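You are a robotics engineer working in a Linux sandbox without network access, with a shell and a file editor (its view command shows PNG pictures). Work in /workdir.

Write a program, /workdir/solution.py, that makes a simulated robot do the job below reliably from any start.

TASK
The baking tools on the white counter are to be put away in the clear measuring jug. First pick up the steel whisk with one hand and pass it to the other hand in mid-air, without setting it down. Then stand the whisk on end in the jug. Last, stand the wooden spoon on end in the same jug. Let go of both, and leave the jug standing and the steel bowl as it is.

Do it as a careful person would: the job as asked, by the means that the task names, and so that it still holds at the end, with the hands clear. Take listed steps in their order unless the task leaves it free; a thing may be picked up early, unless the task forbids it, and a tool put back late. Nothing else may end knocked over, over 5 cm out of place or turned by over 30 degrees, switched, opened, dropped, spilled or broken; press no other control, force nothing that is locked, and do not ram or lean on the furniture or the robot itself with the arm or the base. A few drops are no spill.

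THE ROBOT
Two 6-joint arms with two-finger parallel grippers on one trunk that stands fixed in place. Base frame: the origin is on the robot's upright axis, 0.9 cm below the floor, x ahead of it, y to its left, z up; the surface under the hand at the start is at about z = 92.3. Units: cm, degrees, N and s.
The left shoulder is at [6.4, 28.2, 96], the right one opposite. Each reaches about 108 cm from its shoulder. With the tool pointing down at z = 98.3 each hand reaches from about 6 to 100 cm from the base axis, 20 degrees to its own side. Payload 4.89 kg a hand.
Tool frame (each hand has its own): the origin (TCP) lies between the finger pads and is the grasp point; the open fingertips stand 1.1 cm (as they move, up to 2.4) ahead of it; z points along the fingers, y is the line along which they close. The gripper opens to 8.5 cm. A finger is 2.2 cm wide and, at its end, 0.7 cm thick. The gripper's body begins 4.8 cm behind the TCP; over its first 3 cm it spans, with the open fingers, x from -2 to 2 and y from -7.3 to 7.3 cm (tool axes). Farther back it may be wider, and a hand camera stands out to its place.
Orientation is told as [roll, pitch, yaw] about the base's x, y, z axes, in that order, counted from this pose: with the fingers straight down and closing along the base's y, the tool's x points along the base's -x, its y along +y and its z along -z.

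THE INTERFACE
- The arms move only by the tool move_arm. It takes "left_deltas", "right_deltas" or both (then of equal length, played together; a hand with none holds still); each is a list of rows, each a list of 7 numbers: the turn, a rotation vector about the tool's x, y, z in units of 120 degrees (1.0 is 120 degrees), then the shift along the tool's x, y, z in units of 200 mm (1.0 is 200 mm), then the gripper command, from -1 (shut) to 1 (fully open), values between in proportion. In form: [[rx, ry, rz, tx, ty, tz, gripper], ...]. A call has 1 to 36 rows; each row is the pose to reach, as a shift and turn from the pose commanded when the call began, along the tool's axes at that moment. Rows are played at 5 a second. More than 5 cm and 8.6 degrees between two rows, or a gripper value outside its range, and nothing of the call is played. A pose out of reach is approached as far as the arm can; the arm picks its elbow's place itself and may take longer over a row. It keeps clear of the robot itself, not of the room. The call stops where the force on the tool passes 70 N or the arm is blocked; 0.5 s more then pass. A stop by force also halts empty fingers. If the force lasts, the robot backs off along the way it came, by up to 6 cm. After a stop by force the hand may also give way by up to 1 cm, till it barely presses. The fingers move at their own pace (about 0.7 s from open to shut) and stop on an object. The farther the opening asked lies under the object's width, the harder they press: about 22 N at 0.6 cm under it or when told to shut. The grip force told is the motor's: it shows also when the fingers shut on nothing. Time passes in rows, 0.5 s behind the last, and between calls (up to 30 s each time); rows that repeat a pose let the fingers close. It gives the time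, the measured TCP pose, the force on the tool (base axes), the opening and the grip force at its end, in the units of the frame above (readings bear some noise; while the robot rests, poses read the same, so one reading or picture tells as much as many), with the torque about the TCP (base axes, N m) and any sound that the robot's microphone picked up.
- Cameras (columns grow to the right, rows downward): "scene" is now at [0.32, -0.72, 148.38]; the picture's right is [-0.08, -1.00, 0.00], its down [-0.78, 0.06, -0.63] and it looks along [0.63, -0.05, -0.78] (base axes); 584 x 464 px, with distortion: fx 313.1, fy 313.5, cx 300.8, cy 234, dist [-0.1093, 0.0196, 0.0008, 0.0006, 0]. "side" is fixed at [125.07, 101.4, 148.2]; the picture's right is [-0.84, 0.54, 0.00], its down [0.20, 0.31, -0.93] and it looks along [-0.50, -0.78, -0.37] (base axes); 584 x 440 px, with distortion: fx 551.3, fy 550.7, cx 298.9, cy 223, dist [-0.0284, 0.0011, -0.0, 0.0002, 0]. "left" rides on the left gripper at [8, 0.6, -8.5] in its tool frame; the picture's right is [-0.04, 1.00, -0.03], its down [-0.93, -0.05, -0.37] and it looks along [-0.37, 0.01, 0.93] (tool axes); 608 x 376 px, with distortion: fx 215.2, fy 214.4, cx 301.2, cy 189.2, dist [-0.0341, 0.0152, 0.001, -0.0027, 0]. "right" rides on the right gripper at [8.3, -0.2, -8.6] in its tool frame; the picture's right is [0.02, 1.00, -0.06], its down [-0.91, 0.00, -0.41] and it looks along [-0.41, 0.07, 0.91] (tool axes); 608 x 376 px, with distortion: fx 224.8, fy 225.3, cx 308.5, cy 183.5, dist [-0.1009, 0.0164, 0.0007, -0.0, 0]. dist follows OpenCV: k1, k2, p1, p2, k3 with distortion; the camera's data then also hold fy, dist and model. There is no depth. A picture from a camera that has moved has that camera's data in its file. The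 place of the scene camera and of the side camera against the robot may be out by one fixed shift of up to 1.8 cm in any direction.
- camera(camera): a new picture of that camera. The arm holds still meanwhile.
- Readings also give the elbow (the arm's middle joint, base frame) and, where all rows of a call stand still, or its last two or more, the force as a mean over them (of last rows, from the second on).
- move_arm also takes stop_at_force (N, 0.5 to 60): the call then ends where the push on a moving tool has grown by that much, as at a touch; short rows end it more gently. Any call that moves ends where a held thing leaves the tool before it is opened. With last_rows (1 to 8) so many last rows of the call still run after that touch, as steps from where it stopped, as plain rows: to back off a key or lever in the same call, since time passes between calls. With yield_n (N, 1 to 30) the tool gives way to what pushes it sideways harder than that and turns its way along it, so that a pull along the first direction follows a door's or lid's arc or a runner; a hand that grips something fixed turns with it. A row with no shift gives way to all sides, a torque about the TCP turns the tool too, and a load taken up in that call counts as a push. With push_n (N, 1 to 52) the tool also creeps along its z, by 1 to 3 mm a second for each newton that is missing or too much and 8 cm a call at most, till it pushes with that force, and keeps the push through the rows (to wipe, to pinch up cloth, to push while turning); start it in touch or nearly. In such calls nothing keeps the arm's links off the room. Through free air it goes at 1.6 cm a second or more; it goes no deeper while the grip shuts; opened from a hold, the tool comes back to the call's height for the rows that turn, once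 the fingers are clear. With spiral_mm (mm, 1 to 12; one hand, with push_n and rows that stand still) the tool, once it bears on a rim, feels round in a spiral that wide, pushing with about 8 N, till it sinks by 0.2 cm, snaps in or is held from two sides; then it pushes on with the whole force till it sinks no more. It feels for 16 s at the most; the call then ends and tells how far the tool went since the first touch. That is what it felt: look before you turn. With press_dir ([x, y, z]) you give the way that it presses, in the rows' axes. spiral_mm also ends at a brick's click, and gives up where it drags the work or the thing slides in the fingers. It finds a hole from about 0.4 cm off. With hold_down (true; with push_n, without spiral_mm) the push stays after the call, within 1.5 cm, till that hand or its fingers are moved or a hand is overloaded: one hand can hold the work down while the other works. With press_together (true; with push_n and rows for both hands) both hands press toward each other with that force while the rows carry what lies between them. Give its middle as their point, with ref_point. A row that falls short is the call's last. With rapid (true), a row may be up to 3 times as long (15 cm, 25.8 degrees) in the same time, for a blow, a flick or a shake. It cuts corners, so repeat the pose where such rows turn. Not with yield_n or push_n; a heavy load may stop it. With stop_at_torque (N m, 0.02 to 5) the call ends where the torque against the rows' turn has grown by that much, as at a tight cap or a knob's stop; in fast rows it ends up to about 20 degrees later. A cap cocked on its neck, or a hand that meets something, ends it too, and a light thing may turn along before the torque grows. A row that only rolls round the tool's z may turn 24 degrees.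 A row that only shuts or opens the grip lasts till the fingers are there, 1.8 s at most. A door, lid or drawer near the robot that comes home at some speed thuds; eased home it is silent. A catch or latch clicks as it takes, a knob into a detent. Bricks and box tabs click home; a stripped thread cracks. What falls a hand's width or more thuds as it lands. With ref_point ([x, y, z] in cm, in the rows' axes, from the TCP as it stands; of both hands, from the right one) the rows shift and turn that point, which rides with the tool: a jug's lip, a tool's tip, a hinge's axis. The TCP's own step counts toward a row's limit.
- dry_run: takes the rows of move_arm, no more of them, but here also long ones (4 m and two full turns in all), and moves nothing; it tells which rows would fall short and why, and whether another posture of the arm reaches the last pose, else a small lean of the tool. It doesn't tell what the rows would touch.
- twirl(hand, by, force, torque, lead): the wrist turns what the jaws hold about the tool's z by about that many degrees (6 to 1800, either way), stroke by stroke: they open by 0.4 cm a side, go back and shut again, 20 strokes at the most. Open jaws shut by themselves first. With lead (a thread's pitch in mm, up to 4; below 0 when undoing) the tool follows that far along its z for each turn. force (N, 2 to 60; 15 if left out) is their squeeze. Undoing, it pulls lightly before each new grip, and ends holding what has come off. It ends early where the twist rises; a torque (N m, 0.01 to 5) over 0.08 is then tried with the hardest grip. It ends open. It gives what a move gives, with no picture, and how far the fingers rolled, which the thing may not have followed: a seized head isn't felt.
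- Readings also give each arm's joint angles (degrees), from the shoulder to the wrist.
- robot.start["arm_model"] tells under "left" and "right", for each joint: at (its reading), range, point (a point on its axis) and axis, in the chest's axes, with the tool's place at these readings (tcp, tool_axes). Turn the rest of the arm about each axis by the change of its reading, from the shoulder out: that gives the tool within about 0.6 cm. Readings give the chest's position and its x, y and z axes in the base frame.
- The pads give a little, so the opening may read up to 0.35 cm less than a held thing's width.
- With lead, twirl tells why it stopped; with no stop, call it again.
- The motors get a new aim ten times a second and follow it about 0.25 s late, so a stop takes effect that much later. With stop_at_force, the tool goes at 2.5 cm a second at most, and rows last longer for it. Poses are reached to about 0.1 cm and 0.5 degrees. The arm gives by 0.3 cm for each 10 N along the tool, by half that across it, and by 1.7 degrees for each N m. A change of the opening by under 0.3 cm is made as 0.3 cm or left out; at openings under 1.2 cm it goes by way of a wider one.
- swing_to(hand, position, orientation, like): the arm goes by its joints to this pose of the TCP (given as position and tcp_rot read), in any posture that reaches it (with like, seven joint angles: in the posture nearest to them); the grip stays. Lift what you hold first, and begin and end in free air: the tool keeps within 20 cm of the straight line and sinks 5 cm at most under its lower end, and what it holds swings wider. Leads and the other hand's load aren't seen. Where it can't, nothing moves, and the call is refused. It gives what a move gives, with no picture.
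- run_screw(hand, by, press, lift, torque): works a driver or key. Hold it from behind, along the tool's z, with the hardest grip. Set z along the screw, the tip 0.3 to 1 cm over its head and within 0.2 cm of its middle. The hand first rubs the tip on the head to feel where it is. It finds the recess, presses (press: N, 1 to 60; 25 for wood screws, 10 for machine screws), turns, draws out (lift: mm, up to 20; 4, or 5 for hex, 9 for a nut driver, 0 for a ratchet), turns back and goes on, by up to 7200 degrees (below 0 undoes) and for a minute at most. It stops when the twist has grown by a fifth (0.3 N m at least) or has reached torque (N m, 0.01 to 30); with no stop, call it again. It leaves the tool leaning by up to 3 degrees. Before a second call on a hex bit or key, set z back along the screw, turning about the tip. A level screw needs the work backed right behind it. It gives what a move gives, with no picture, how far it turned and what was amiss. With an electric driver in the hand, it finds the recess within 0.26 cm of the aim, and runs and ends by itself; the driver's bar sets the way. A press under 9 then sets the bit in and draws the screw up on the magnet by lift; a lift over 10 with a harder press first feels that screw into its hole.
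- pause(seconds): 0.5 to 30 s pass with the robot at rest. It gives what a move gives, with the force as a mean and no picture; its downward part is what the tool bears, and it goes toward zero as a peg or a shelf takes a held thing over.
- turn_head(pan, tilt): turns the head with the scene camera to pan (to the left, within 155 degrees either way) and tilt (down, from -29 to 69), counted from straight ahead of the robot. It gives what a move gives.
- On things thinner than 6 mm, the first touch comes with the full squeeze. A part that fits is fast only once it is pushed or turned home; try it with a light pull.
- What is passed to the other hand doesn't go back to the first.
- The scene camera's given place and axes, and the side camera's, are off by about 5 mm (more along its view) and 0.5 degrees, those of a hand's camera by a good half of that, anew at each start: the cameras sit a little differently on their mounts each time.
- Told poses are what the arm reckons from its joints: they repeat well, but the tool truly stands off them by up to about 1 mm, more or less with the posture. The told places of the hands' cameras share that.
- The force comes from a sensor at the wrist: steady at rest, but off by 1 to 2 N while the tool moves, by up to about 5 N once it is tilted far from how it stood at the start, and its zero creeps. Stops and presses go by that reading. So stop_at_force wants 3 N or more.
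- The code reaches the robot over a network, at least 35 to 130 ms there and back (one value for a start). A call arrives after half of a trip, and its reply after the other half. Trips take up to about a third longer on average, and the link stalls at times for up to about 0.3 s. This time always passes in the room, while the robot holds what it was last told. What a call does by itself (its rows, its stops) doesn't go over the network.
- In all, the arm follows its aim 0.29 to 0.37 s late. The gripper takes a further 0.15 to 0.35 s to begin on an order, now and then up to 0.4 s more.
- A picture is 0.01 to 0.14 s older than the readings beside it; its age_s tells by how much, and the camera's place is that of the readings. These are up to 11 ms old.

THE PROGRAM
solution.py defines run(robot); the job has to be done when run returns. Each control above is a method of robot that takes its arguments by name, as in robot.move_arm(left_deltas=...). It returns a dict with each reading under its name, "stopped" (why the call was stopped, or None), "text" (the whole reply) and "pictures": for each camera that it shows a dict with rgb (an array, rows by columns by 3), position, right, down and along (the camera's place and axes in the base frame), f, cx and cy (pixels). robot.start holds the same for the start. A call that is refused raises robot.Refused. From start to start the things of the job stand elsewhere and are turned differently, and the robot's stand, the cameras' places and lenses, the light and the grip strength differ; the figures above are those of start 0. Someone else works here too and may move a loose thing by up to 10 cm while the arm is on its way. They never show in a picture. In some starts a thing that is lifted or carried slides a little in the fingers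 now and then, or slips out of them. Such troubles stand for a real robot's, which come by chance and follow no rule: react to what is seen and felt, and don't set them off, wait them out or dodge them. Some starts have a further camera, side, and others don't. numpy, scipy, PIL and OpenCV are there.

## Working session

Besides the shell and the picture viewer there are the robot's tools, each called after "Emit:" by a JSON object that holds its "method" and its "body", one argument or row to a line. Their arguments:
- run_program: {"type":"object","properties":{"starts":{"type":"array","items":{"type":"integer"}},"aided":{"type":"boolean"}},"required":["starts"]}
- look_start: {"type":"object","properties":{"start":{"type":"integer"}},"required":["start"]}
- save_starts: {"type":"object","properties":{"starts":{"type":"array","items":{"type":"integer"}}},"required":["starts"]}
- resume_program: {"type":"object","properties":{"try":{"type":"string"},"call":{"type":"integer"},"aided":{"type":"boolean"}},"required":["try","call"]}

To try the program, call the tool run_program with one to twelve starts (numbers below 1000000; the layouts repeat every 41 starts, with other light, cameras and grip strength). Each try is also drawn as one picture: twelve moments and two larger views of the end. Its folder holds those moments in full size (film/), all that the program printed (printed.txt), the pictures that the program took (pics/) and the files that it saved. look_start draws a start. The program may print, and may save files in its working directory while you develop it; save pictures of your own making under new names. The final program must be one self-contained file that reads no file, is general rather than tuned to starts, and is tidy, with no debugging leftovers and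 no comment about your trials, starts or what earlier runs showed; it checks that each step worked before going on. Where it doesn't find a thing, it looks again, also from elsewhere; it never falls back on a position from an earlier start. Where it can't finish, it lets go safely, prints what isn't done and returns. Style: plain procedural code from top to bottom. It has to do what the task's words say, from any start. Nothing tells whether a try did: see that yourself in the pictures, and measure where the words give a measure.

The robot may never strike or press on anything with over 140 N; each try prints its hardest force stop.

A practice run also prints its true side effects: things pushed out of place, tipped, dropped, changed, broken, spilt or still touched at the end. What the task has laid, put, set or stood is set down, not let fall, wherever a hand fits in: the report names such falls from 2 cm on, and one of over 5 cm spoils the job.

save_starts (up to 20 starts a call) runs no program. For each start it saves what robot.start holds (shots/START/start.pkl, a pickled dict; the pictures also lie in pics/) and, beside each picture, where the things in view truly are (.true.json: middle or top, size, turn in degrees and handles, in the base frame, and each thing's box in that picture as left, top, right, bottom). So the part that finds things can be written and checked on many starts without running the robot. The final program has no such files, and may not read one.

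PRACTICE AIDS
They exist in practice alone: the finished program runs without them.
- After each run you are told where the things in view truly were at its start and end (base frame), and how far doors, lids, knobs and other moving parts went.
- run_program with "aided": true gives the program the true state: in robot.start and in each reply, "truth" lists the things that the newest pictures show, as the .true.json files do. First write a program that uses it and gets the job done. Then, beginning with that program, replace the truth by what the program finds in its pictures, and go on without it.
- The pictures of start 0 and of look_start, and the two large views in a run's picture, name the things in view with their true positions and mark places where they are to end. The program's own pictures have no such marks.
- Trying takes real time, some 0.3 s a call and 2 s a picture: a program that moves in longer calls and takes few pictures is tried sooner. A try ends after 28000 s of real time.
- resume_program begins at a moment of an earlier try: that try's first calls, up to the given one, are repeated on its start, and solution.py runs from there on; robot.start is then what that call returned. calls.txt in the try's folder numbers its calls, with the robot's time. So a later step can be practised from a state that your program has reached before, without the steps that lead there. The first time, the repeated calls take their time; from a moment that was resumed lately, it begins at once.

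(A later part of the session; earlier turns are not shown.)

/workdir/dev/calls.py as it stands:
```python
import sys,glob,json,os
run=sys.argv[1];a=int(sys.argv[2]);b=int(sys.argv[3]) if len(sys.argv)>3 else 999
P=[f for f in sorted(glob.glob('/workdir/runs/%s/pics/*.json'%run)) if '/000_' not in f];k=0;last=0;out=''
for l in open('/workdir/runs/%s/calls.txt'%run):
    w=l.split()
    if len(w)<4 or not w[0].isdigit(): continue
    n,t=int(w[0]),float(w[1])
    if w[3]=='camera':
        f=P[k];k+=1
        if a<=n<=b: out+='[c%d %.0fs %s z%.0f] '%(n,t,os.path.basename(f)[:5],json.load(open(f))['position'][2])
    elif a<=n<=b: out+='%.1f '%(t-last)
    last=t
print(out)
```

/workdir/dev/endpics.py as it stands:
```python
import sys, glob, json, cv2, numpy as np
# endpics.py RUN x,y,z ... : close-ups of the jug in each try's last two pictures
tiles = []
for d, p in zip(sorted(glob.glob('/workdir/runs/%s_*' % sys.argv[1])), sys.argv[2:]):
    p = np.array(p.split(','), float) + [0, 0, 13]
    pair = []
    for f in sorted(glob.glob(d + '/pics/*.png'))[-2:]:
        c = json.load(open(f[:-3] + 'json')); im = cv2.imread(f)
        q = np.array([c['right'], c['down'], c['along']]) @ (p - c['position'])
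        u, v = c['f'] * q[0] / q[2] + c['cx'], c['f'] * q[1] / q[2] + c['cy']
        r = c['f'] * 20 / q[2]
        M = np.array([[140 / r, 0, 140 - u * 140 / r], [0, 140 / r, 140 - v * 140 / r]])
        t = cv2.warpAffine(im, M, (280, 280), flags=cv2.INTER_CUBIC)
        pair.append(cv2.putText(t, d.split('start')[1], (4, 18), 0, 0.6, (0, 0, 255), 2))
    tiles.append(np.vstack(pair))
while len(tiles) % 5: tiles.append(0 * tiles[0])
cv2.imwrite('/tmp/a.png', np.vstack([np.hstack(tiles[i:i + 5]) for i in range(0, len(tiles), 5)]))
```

View /tmp/r.png

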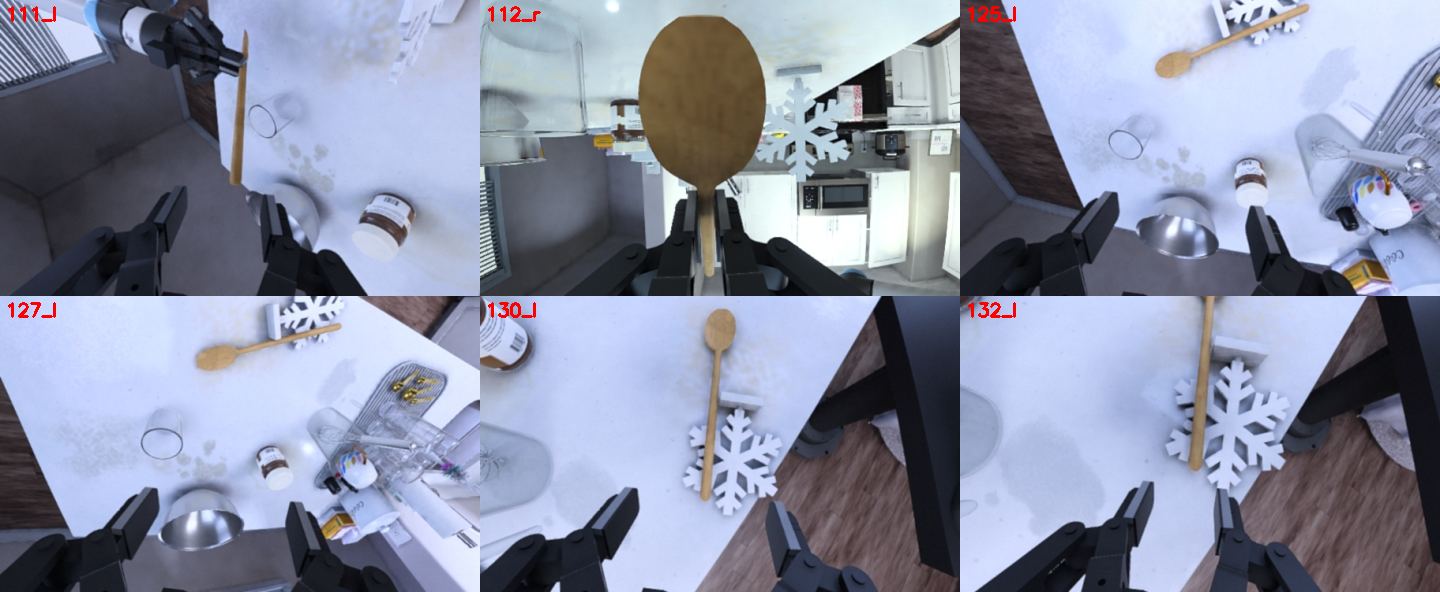

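```bash
cd /workdir && OMP_NUM_THREADS=1 python3 dev/endpics.py 038 90.0,23.6,92.7 103.5,7.8,92.7 95.2,17.9,91.9 98.0,28.1,92.8 73.5,13.3,91.0 82.0,24.0,92.7 83.7,23.1,92.7 77.9,16.1,91.4 97.9,26.5,92.3 90.5,14.3,92.6; OMP_NUM_THREADS=1 python3 dev/calls.py 038_start617 34 100
```

```text
[c34 34s 040_r z138] 23.0 2.7 [c37 60s 044_r z115] 4.0 [c39 64s 047_r z109] 3.3 2.4 1.3 2.1 1.3 2.3 [c46 77s 056_r z103] 1.9 2.3 4.2 3.6 [c51 89s 062_r z130] 2.3 [c53 91s 065_r z130] 5.8 [c55 97s 068_r z115] 4.3 [c57 102s 070_r z109] 3.3 2.4 1.3 2.1 1.4 2.3 [c64 115s 079_r z103] 2.5 4.6 3.8 3.5 [c69 129s 086_l z123] [c70 130s 087_r z122] 3.5 3.3 2.5 2.1 2.2 4.7 4.1 4.3 [c79 156s 099_r z131] [c80 156s 100_l z135] 4.4 7.1 2.5 [c84 171s 106_r z131] 2.5 2.1 2.1 3.1 2.9 [c90 183s 113_l z131] 1.8 [c92 185s 115_r z126] 6.3 4.9 [c95 197s 119_r z118] 3.9 [c97 201s 121_r z112] 3.6 2.7 1.3 
```

View /tmp/a.png

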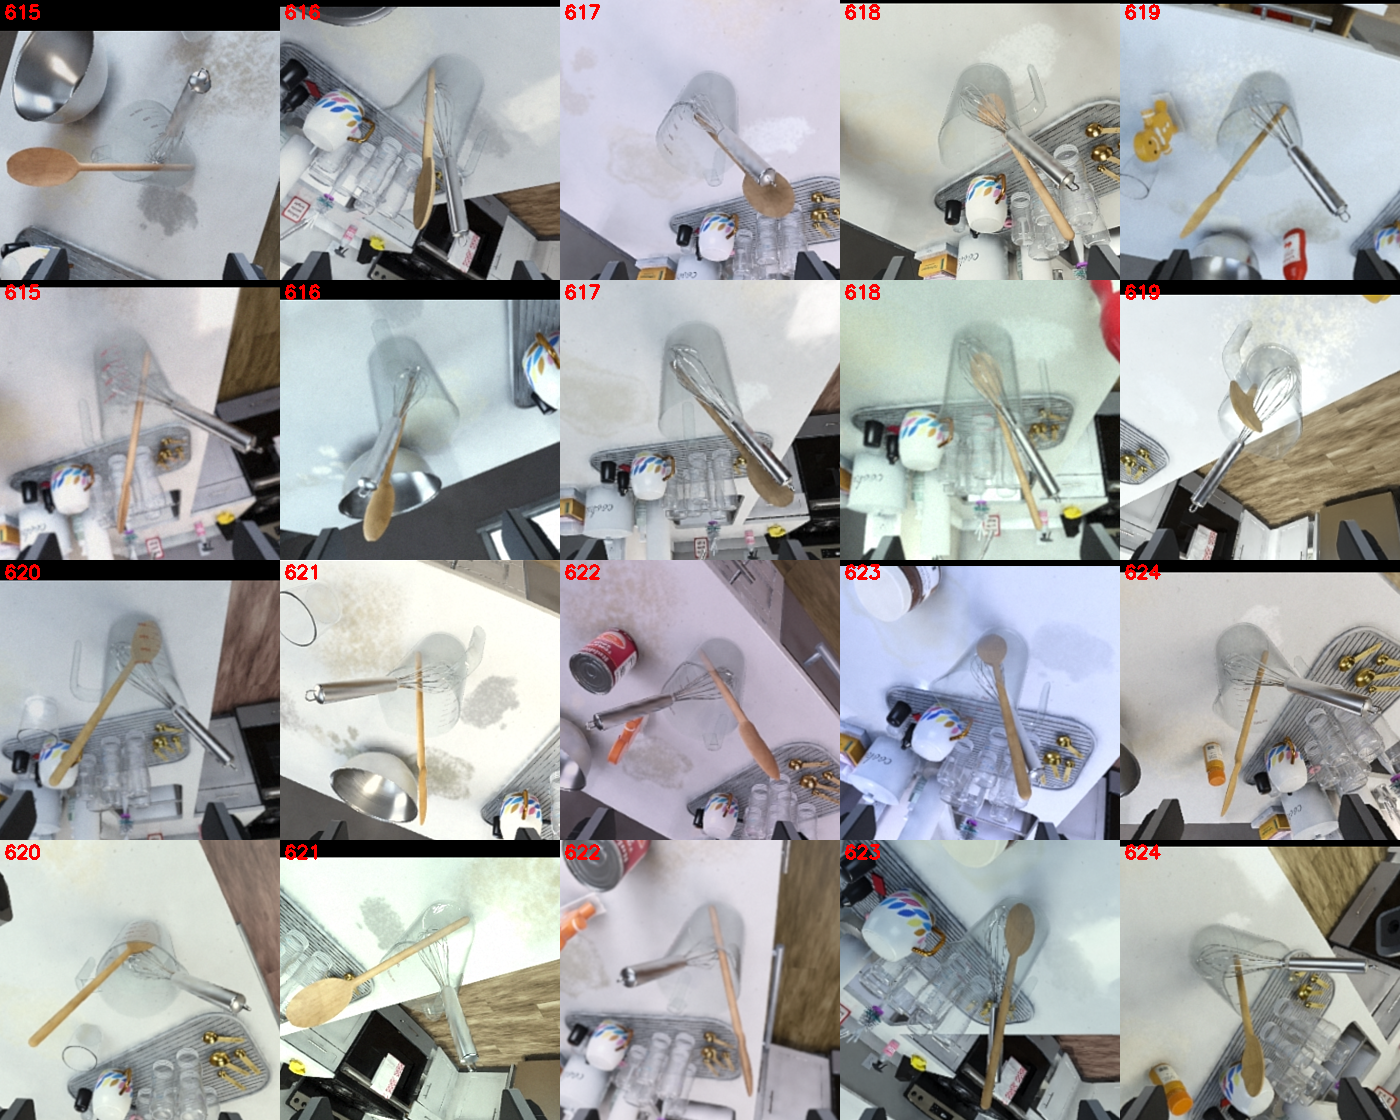

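View /workdir/runs/038_start617/film.png

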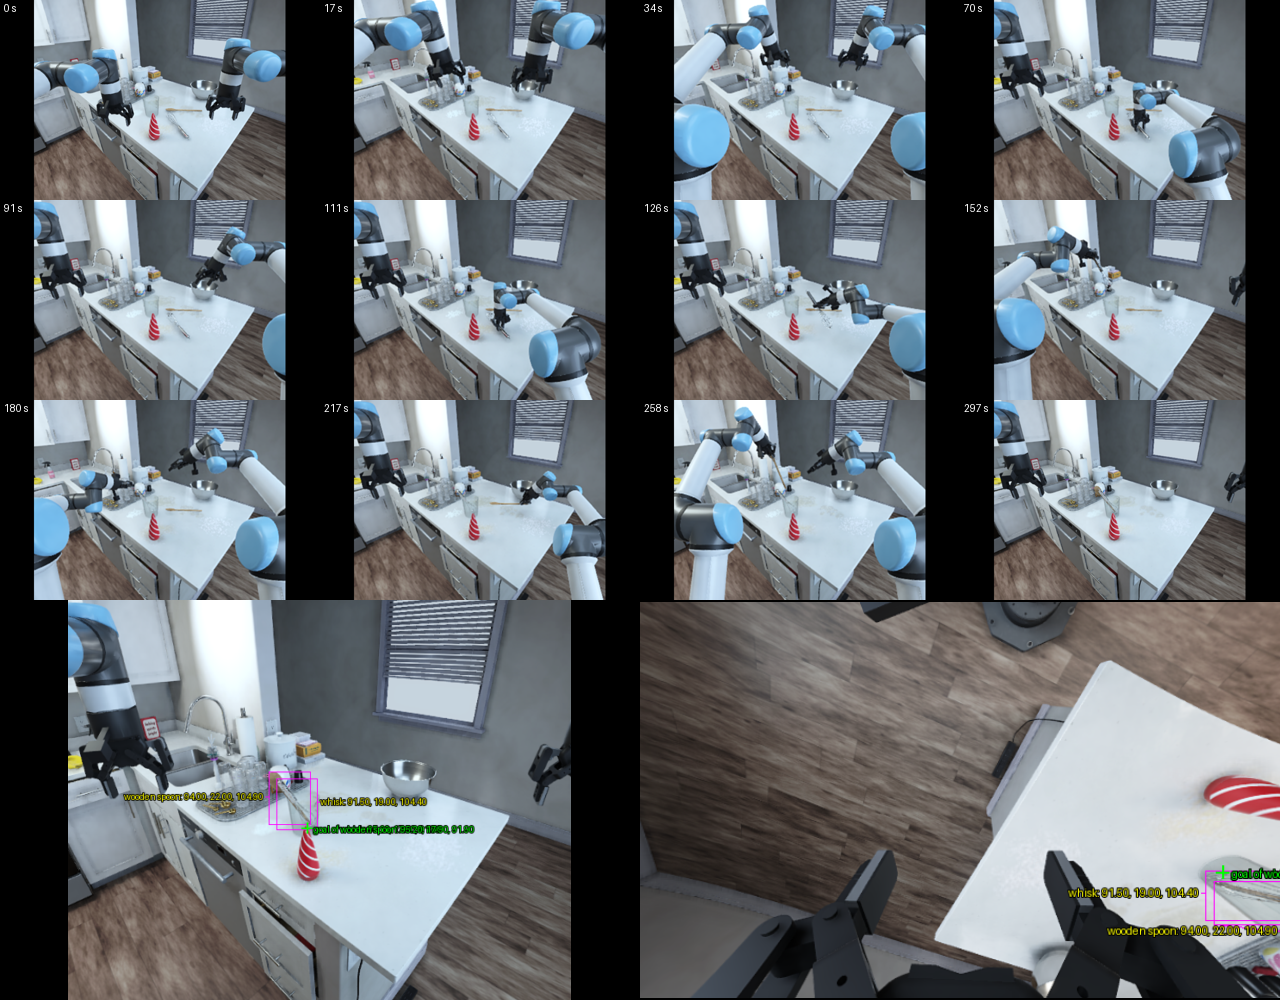

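```bash
cd /workdir && cmp solution.py dev/final_v5.py && echo unchanged
```

```text
unchanged
```

Emit:
{"method": "run_program", "body": {
  "starts": [627,631,636,637,638,641,645,648,651,654]
}}

```text
start 627: the program ran to its end; ended at 303 s after 137 calls; force stops 0; side effects: none; picture: runs/039_start627/film.png
truly, at the start (base frame, cm): whisk middle [74.2, 6.2, 94.4], turned -16.0 degrees; jug top [90.0, 29.2, 92.1], turned 7.0 degrees; wooden spoon middle [85.6, -10.4, 92.5], turned 36.0 degrees; measuring jug middle [91.5, 29.4, 99.0], turned 7.0 degrees
truly, at the end (base frame, cm): whisk middle [87.6, 32.1, 104.3], turned -43.0 degrees; jug top [90.2, 29.2, 92.1], turned 7.0 degrees; wooden spoon middle [87.8, 25.1, 105.4], turned -82.0 degrees
truly, parts that move: top peninsula drawer slides from 0 (shut) to 380 (open) mm: 40.9 at the start, 40.9 to 40.9 on the way, 40.9 at the end; middle peninsula drawer slides from 0 (shut) to 380 (open) mm: 47.4 at the start, 47.4 to 47.4 on the way, 47.4 at the end
Trouble: the whisk is not where it was
Trouble: the whisk is not where it was
Done: the whisk stands in the jug.
Done: the spoon stands in the jug.

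start 631: the program ran to its end; ended at 293 s after 126 calls; force stops 0; side effects: none; picture: runs/039_start631/film.png
truly, at the start (base frame, cm): whisk middle [91.5, -23.7, 93.1], turned 40.0 degrees; jug top [79.9, 26.2, 90.9], turned 90.0 degrees; wooden spoon middle [96.4, 4.2, 91.2], turned -127.0 degrees; pasta box middle [70.8, 9.3, 100.0], turned 86.0 degrees; measuring jug middle [79.9, 27.6, 97.7], turned 90.0 degrees; can of soup middle [72.7, -7.4, 96.0], turned -131.0 degrees
truly, at the end (base frame, cm): whisk middle [81.4, 28.4, 103.6], turned -113.0 degrees; jug top [79.9, 26.0, 90.9], turned 89.0 degrees; wooden spoon middle [75.1, 24.0, 105.2], turned 56.0 degrees
truly, parts that move: top peninsula drawer slides from 0 (shut) to 380 (open) mm: 0 at the start, 0 to 0 on the way, 0 at the end
Trouble: the whisk is not where it was
Done: the whisk stands in the jug.
Done: the spoon stands in the jug.

start 636: the program ran to its end; ended at 328 s after 147 calls; force stops 0; side effects: none; picture: runs/039_start636/film.png
truly, at the start (base frame, cm): whisk middle [47.6, 35.0, 94.6], turned -19.0 degrees; jug top [51.7, 87.0, 92.4], turned -131.0 degrees; wooden spoon middle [43.5, 57.3, 92.8], turned 154.0 degrees; mild mustard bottle middle [73.1, 53.0, 101.2], turned -91.0 degrees; measuring jug middle [50.8, 85.8, 99.2], turned -131.0 degrees; steel mixing bowl middle [81.0, 77.8, 98.2], turned 22.0 degrees
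truly, at the end (base frame, cm): whisk middle [53.7, 83.4, 104.5], turned 109.0 degrees; jug top [51.7, 87.0, 92.4], turned -131.0 degrees; wooden spoon middle [47.7, 89.3, 105.7], turned -67.0 degrees; mild mustard bottle middle [73.1, 53.0, 101.2], turned -91.0 degrees
truly, parts that move: top peninsula drawer slides from 0 (shut) to 380 (open) mm: 0 at the start, 0 to 0 on the way, 0 at the end
Trouble: the whisk slipped out of the fingers
Trouble: the whisk slipped out of the fingers
Done: the whisk stands in the jug.
Done: the spoon stands in the jug.

start 637: the program ran to its end; ended at 265 s after 115 calls; force stops 0; side effects: none; picture: runs/039_start637/film.png
truly, at the start (base frame, cm): whisk middle [56.5, -3.0, 93.4], turned -151.0 degrees; jug top [88.4, 28.3, 91.2], turned 47.0 degrees; wooden spoon middle [88.2, -9.0, 91.5], turned 56.0 degrees; can of soup middle [72.3, -9.5, 96.3], turned -62.0 degrees; lid middle [85.5, 11.3, 101.1], turned -71.0 degrees; choc spread jar middle [85.5, 11.3, 96.3], turned -71.0 degrees; measuring jug middle [89.4, 29.4, 98.0], turned 47.0 degrees; bag of flour middle [71.4, -41.5, 100.3], turned 90.0 degrees
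truly, at the end (base frame, cm): whisk middle [88.4, 31.2, 103.8], turned -88.0 degrees; jug top [88.3, 28.3, 91.2], turned 47.0 degrees; wooden spoon middle [84.0, 25.7, 104.1], turned -114.0 degrees; bag of flour middle [71.4, -41.5, 100.3], turned 90.0 degrees
truly, parts that move: top peninsula drawer slides from 0 (shut) to 380 (open) mm: 0 at the start, 0 to 0 on the way, 0 at the end; middle peninsula drawer slides from 0 (shut) to 380 (open) mm: 0 at the start, 0 to 0 on the way, 0 at the end
Done: the whisk stands in the jug.
Done: the spoon stands in the jug.

start 638: the program ran to its end; ended at 375 s after 156 calls; force stops 0; side effects: none; picture: runs/039_start638/film.png
truly, at the start (base frame, cm): whisk middle [78.6, 39.6, 93.1], turned -56.0 degrees; jug top [71.8, 76.4, 90.8], turned -19.0 degrees; wooden spoon middle [59.8, 60.0, 91.2], turned -175.0 degrees; lid middle [57.8, 33.6, 100.8], turned 7.0 degrees; gingerbread ornament middle [37.3, 77.0, 98.5], turned -83.0 degrees; choc spread jar middle [57.8, 33.6, 95.9], turned 7.0 degrees; measuring jug middle [73.2, 75.9, 97.7], turned -19.0 degrees; top peninsula drawer middle [49.3, 65.1, 76.1], slid to 0.0 (shut 0.0, open 38.0)
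truly, at the end (base frame, cm): whisk middle [68.7, 73.6, 102.9], turned 53.0 degrees; jug top [71.7, 76.4, 90.8], turned -18.0 degrees; wooden spoon middle [76.0, 76.8, 103.9], turned 34.0 degrees; lid middle [57.8, 33.6, 100.8], turned 7.0 degrees; gingerbread ornament middle [37.3, 77.0, 98.5], turned -83.0 degrees; choc spread jar middle [57.8, 33.6, 95.9], turned 7.0 degrees
truly, parts that move: top peninsula drawer slides from 0 (shut) to 380 (open) mm: 0 at the start, 0 to 0 on the way, 0 at the end
Trouble: the whisk is not where it was
Done: the whisk stands in the jug.
Done: the spoon stands in the jug.

start 641: the program ran to its end; ended at 247 s after 115 calls; force stops 0; side effects: none; picture: runs/039_start641/film.png
truly, at the start (base frame, cm): whisk middle [59.6, -2.6, 93.9], turned 59.0 degrees; jug top [90.8, 19.4, 91.6], turned 121.0 degrees; wooden spoon middle [78.5, -16.9, 92.0], turned -141.0 degrees
truly, at the end (base frame, cm): whisk middle [88.6, 16.9, 104.1], turned 43.0 degrees; jug top [90.8, 19.3, 91.6], turned 120.0 degrees; wooden spoon middle [89.8, 23.7, 104.7], turned 69.0 degrees
truly, parts that move: top peninsula drawer slides from 0 (shut) to 380 (open) mm: 48.3 at the start, 48.3 to 48.3 on the way, 48.3 at the end; dishwasher start button slides from 0 (shut) to 2 (open) mm: -0 at the start, -0 to -0 on the way, -0 at the end
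Done: the whisk stands in the jug.
Done: the spoon stands in the jug.

start 645: the program ran to its end; ended at 291 s after 134 calls; force stops 0; side effects: none; picture: runs/039_start645/film.png
truly, at the start (base frame, cm): whisk middle [59.4, 2.5, 94.7], turned 51.0 degrees; jug top [103.2, 15.8, 92.5], turned 49.0 degrees; wooden spoon middle [73.3, -3.3, 92.8], turned -120.0 degrees; snowflake ornament middle [83.9, 34.1, 100.1], turned -19.0 degrees; bag of sugar middle [77.7, -29.2, 99.3], turned 113.0 degrees
truly, at the end (base frame, cm): whisk middle [99.4, 15.6, 104.9], turned -13.0 degrees; jug top [103.0, 15.6, 92.5], turned 47.0 degrees; wooden spoon middle [98.8, 18.5, 106.7], turned -4.0 degrees
truly, parts that move: top peninsula drawer slides from 0 (shut) to 380 (open) mm: 0 at the start, 0 to 0 on the way, 0 at the end; middle peninsula drawer slides from 0 (shut) to 380 (open) mm: 63.3 at the start, 63.3 to 63.3 on the way, 63.3 at the end
Trouble: the spoon slipped out of the fingers
Done: the whisk stands in the jug.
Done: the spoon stands in the jug.

start 648: the program ran to its end; ended at 306 s after 136 calls; force stops 0; side effects: none; picture: runs/039_start648/film.png
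truly, at the start (base frame, cm): whisk middle [50.7, -12.5, 93.8], turned 74.0 degrees; jug top [104.8, 19.0, 91.6], turned -20.0 degrees; wooden spoon middle [86.2, 1.8, 92.0], turned 54.0 degrees; tomato ketchup bottle flip lid middle [70.3, 10.2, 111.2], turned to -0.0 degrees (shut 0.0, open 150.0); tomato ketchup bottle middle [70.3, 10.2, 101.0], turned 81.0 degrees; dishwasher start button middle [82.5, 44.4, 79.1], slid to -0.0 (shut 0.0, open 0.2)
truly, at the end (base frame, cm): whisk middle [101.3, 19.7, 103.8], turned -18.0 degrees; jug top [104.8, 19.0, 91.6], turned -20.0 degrees; wooden spoon middle [101.3, 22.3, 104.8], turned -13.0 degrees; tomato ketchup bottle flip lid middle [70.3, 10.2, 111.2], turned to -0.0 degrees (shut 0.0, open 150.0)
truly, parts that move: tomato ketchup bottle flip lid turns from 0 (shut) to 150 (open) degrees: -0 at the start, -0 to -0 on the way, -0 at the end; dishwasher start button slides from 0 (shut) to 2 (open) mm: -0 at the start, -0 to -0 on the way, -0 at the end; top peninsula drawer slides from 0 (shut) to 380 (open) mm: 0 at the start, 0 to 0 on the way, 0 at the end; middle peninsula drawer slides from 0 (shut) to 380 (open) mm: 0 at the start, 0 to 0 on the way, 0 at the end
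Trouble: the spoon slipped out of the fingers
Done: the whisk stands in the jug.
Done: the spoon stands in the jug.

start 651: the program ran to its end; ended at 266 s after 123 calls; force stops 0; side effects: none; picture: runs/039_start651/film.png
truly, at the start (base frame, cm): whisk middle [58.1, -8.0, 95.0], turned 125.0 degrees; jug top [86.1, 29.5, 92.7], turned -152.0 degrees; wooden spoon middle [88.1, -12.5, 93.1], turned 93.0 degrees; measuring jug middle [84.8, 28.8, 99.6], turned -152.0 degrees
truly, at the end (base frame, cm): whisk middle [84.0, 32.1, 105.5], turned -70.0 degrees; jug top [86.1, 29.5, 92.7], turned -152.0 degrees; wooden spoon middle [89.6, 26.8, 105.6], turned -64.0 degrees
truly, parts that move: top peninsula drawer slides from 0 (shut) to 380 (open) mm: 0 at the start, 0 to 0 on the way, 0 at the end
Trouble: the whisk is not where it was
Done: the whisk stands in the jug.
Done: the spoon stands in the jug.

start 654: the program ran to its end; ended at 260 s after 115 calls; force stops 0; side effects: none; picture: runs/039_start654/film.png
truly, at the start (base frame, cm): whisk middle [75.8, 0.4, 94.7], turned -106.0 degrees; jug top [91.4, 24.0, 92.4], turned -28.0 degrees; wooden spoon middle [86.1, -25.9, 92.8], turned -132.0 degrees; candy-striped tree ornament middle [60.6, -32.5, 101.6], turned -32.0 degrees; measuring jug middle [92.7, 23.3, 99.3], turned -28.0 degrees
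truly, at the end (base frame, cm): whisk middle [87.4, 24.6, 104.7], turned -40.0 degrees; jug top [91.2, 23.1, 92.4], turned -34.0 degrees; wooden spoon middle [89.2, 26.9, 105.2], turned 142.0 degrees; candy-striped tree ornament middle [60.6, -32.5, 101.6], turned -32.0 degrees
truly, parts that move: top peninsula drawer slides from 0 (shut) to 380 (open) mm: 43.2 at the start, 43.2 to 43.2 on the way, 43.2 at the end; middle peninsula drawer slides from 0 (shut) to 380 (open) mm: 0 at the start, 0 to 0 on the way, 0 at the end
Done: the whisk stands in the jug.
Done: the spoon stands in the jug.
```

```bash
cd /workdir && OMP_NUM_THREADS=1 python3 dev/endpics.py 039 90.2,29.2,92.1 79.9,26.0,90.9 51.7,87.0,92.4 88.3,28.3,91.2 71.7,76.4,90.8 90.8,19.3,91.6 103.0,15.6,92.5 104.8,19.0,91.6 86.1,29.5,92.7 91.2,23.1,92.4; OMP_NUM_THREADS=1 python3 dev/calls.py 039_start636 34 118; echo; OMP_NUM_THREADS=1 python3 dev/calls.py 039_start638 34 118
```

```text
[c34 31s 040_r z138] 21.0 5.1 [c37 58s 045_r z112] 4.3 [c39 62s 047_r z105] 3.4 1.8 1.3 2.1 1.3 2.3 [c46 74s 056_r z100] 2.0 2.3 3.3 3.3 2.6 [c52 88s 065_l z133] 2.4 [c54 90s 067_l z134] 6.4 3.3 3.3 [c58 103s 073_r z112] 4.3 [c60 108s 075_r z106] 3.4 2.4 1.3 2.3 1.3 2.1 [c67 121s 084_r z100] 2.5 4.0 2.3 5.1 2.6 [c73 137s 092_l z132] 2.4 [c75 140s 094_l z133] 6.0 5.3 [c78 151s 098_r z113] 4.2 [c80 155s 101_r z107] 3.4 2.5 1.3 2.1 1.3 2.1 [c87 168s 109_r z101] 2.4 5.1 2.7 [c91 178s 114_l z127] [c92 179s 115_r z108] 3.6 3.3 2.7 2.3 2.1 5.1 5.0 5.6 [c101 208s 127_r z120] [c102 208s 128_l z139] 5.1 7.0 1.8 [c106 222s 133_r z120] 2.4 2.1 2.1 3.1 2.2 [c112 234s 140_l z132] 3.8 [c114 238s 142_r z119] 9.1 4.0 3.7 [c118 255s 147_l z116] 

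[c34 33s 040_r z138] 24.8 4.1 [c37 62s 044_l z114] 3.7 [c39 65s 047_l z107] 3.3 2.1 1.3 2.1 1.3 2.1 [c46 78s 056_l z102] 4.9 6.3 2.1 2.3 3.2 3.7 2.6 [c54 103s 067_l z130] 2.4 [c56 105s 069_l z130] 6.3 4.8 [c59 116s 073_r z108] 4.1 [c61 121s 076_r z102] 5.5 2.6 [c64 129s 080_l z130] 2.4 [c66 131s 082_l z130] 9.2 [c68 141s 085_l z113] 3.7 [c70 144s 087_l z107] 3.4 2.3 1.3 2.3 1.3 2.1 [c77 157s 095_l z101] 5.4 1.9 2.3 3.1 3.7 2.6 [c84 176s 104_l z130] 2.5 [c86 179s 106_l z130] 6.4 4.9 [c89 190s 110_r z107] 3.9 [c91 194s 112_r z101] 3.9 1.3 2.1 1.3 2.1 [c97 205s 119_r z96] 2.5 6.2 3.6 [c101 217s 124_l z118] [c102 217s 125_r z104] 3.8 3.2 2.8 3.2 2.1 5.6 5.5 5.6 [c111 249s 136_r z123] [c112 249s 137_l z138] 4.9 7.1 2.9 [c116 264s 142_r z123] 2.3 2.1 
```

View /tmp/a.png

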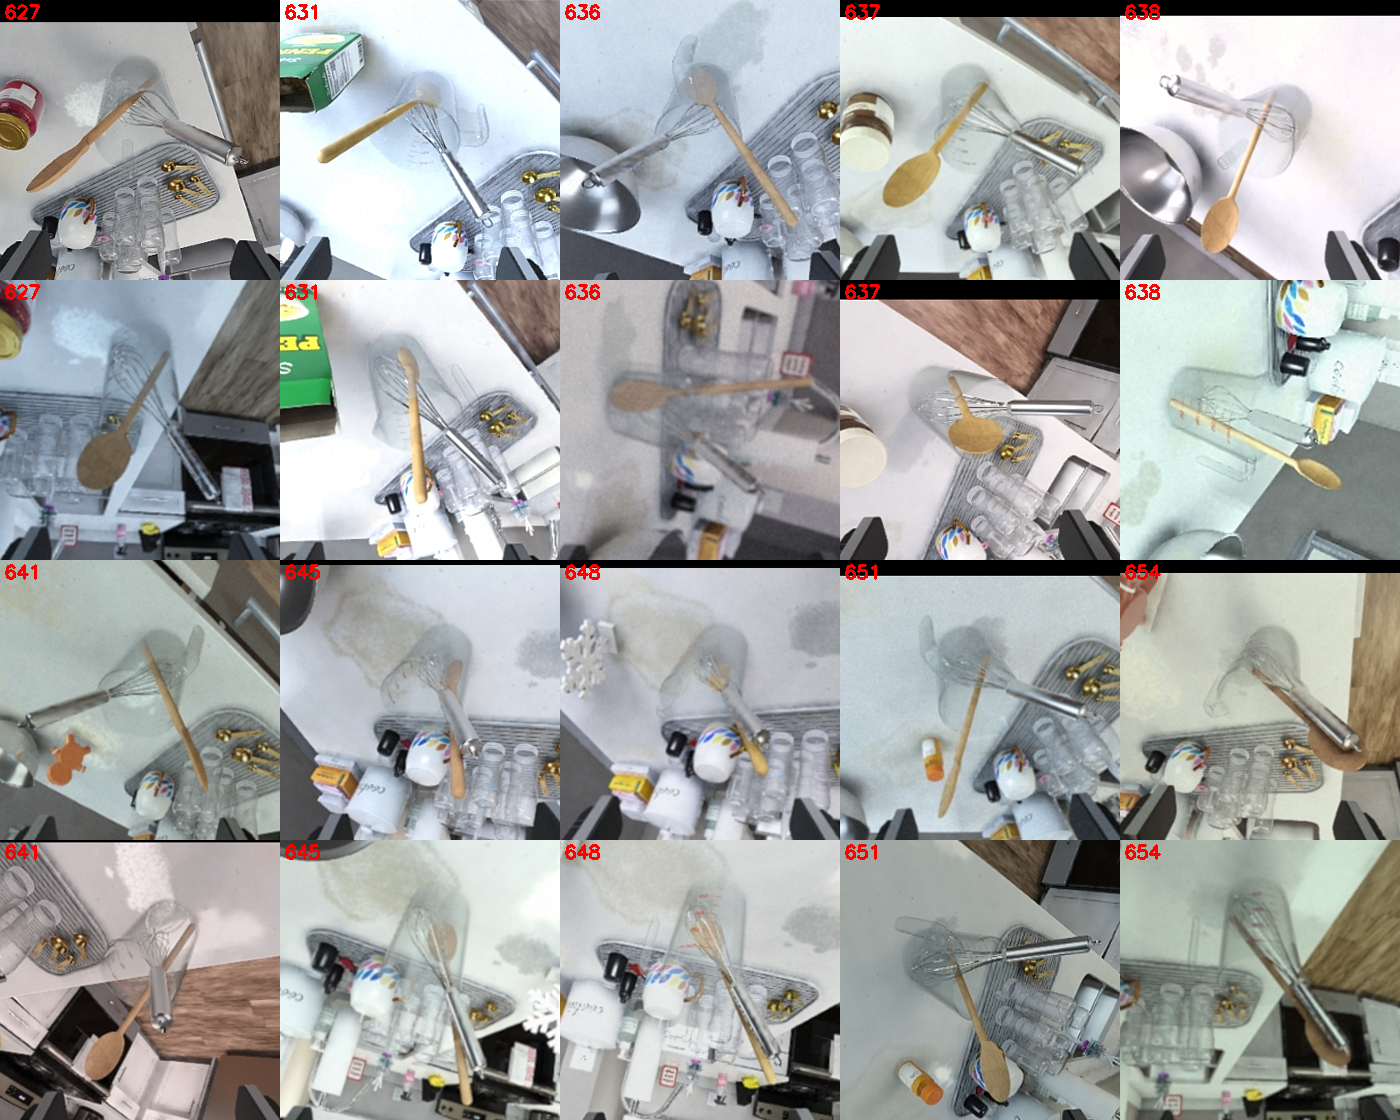

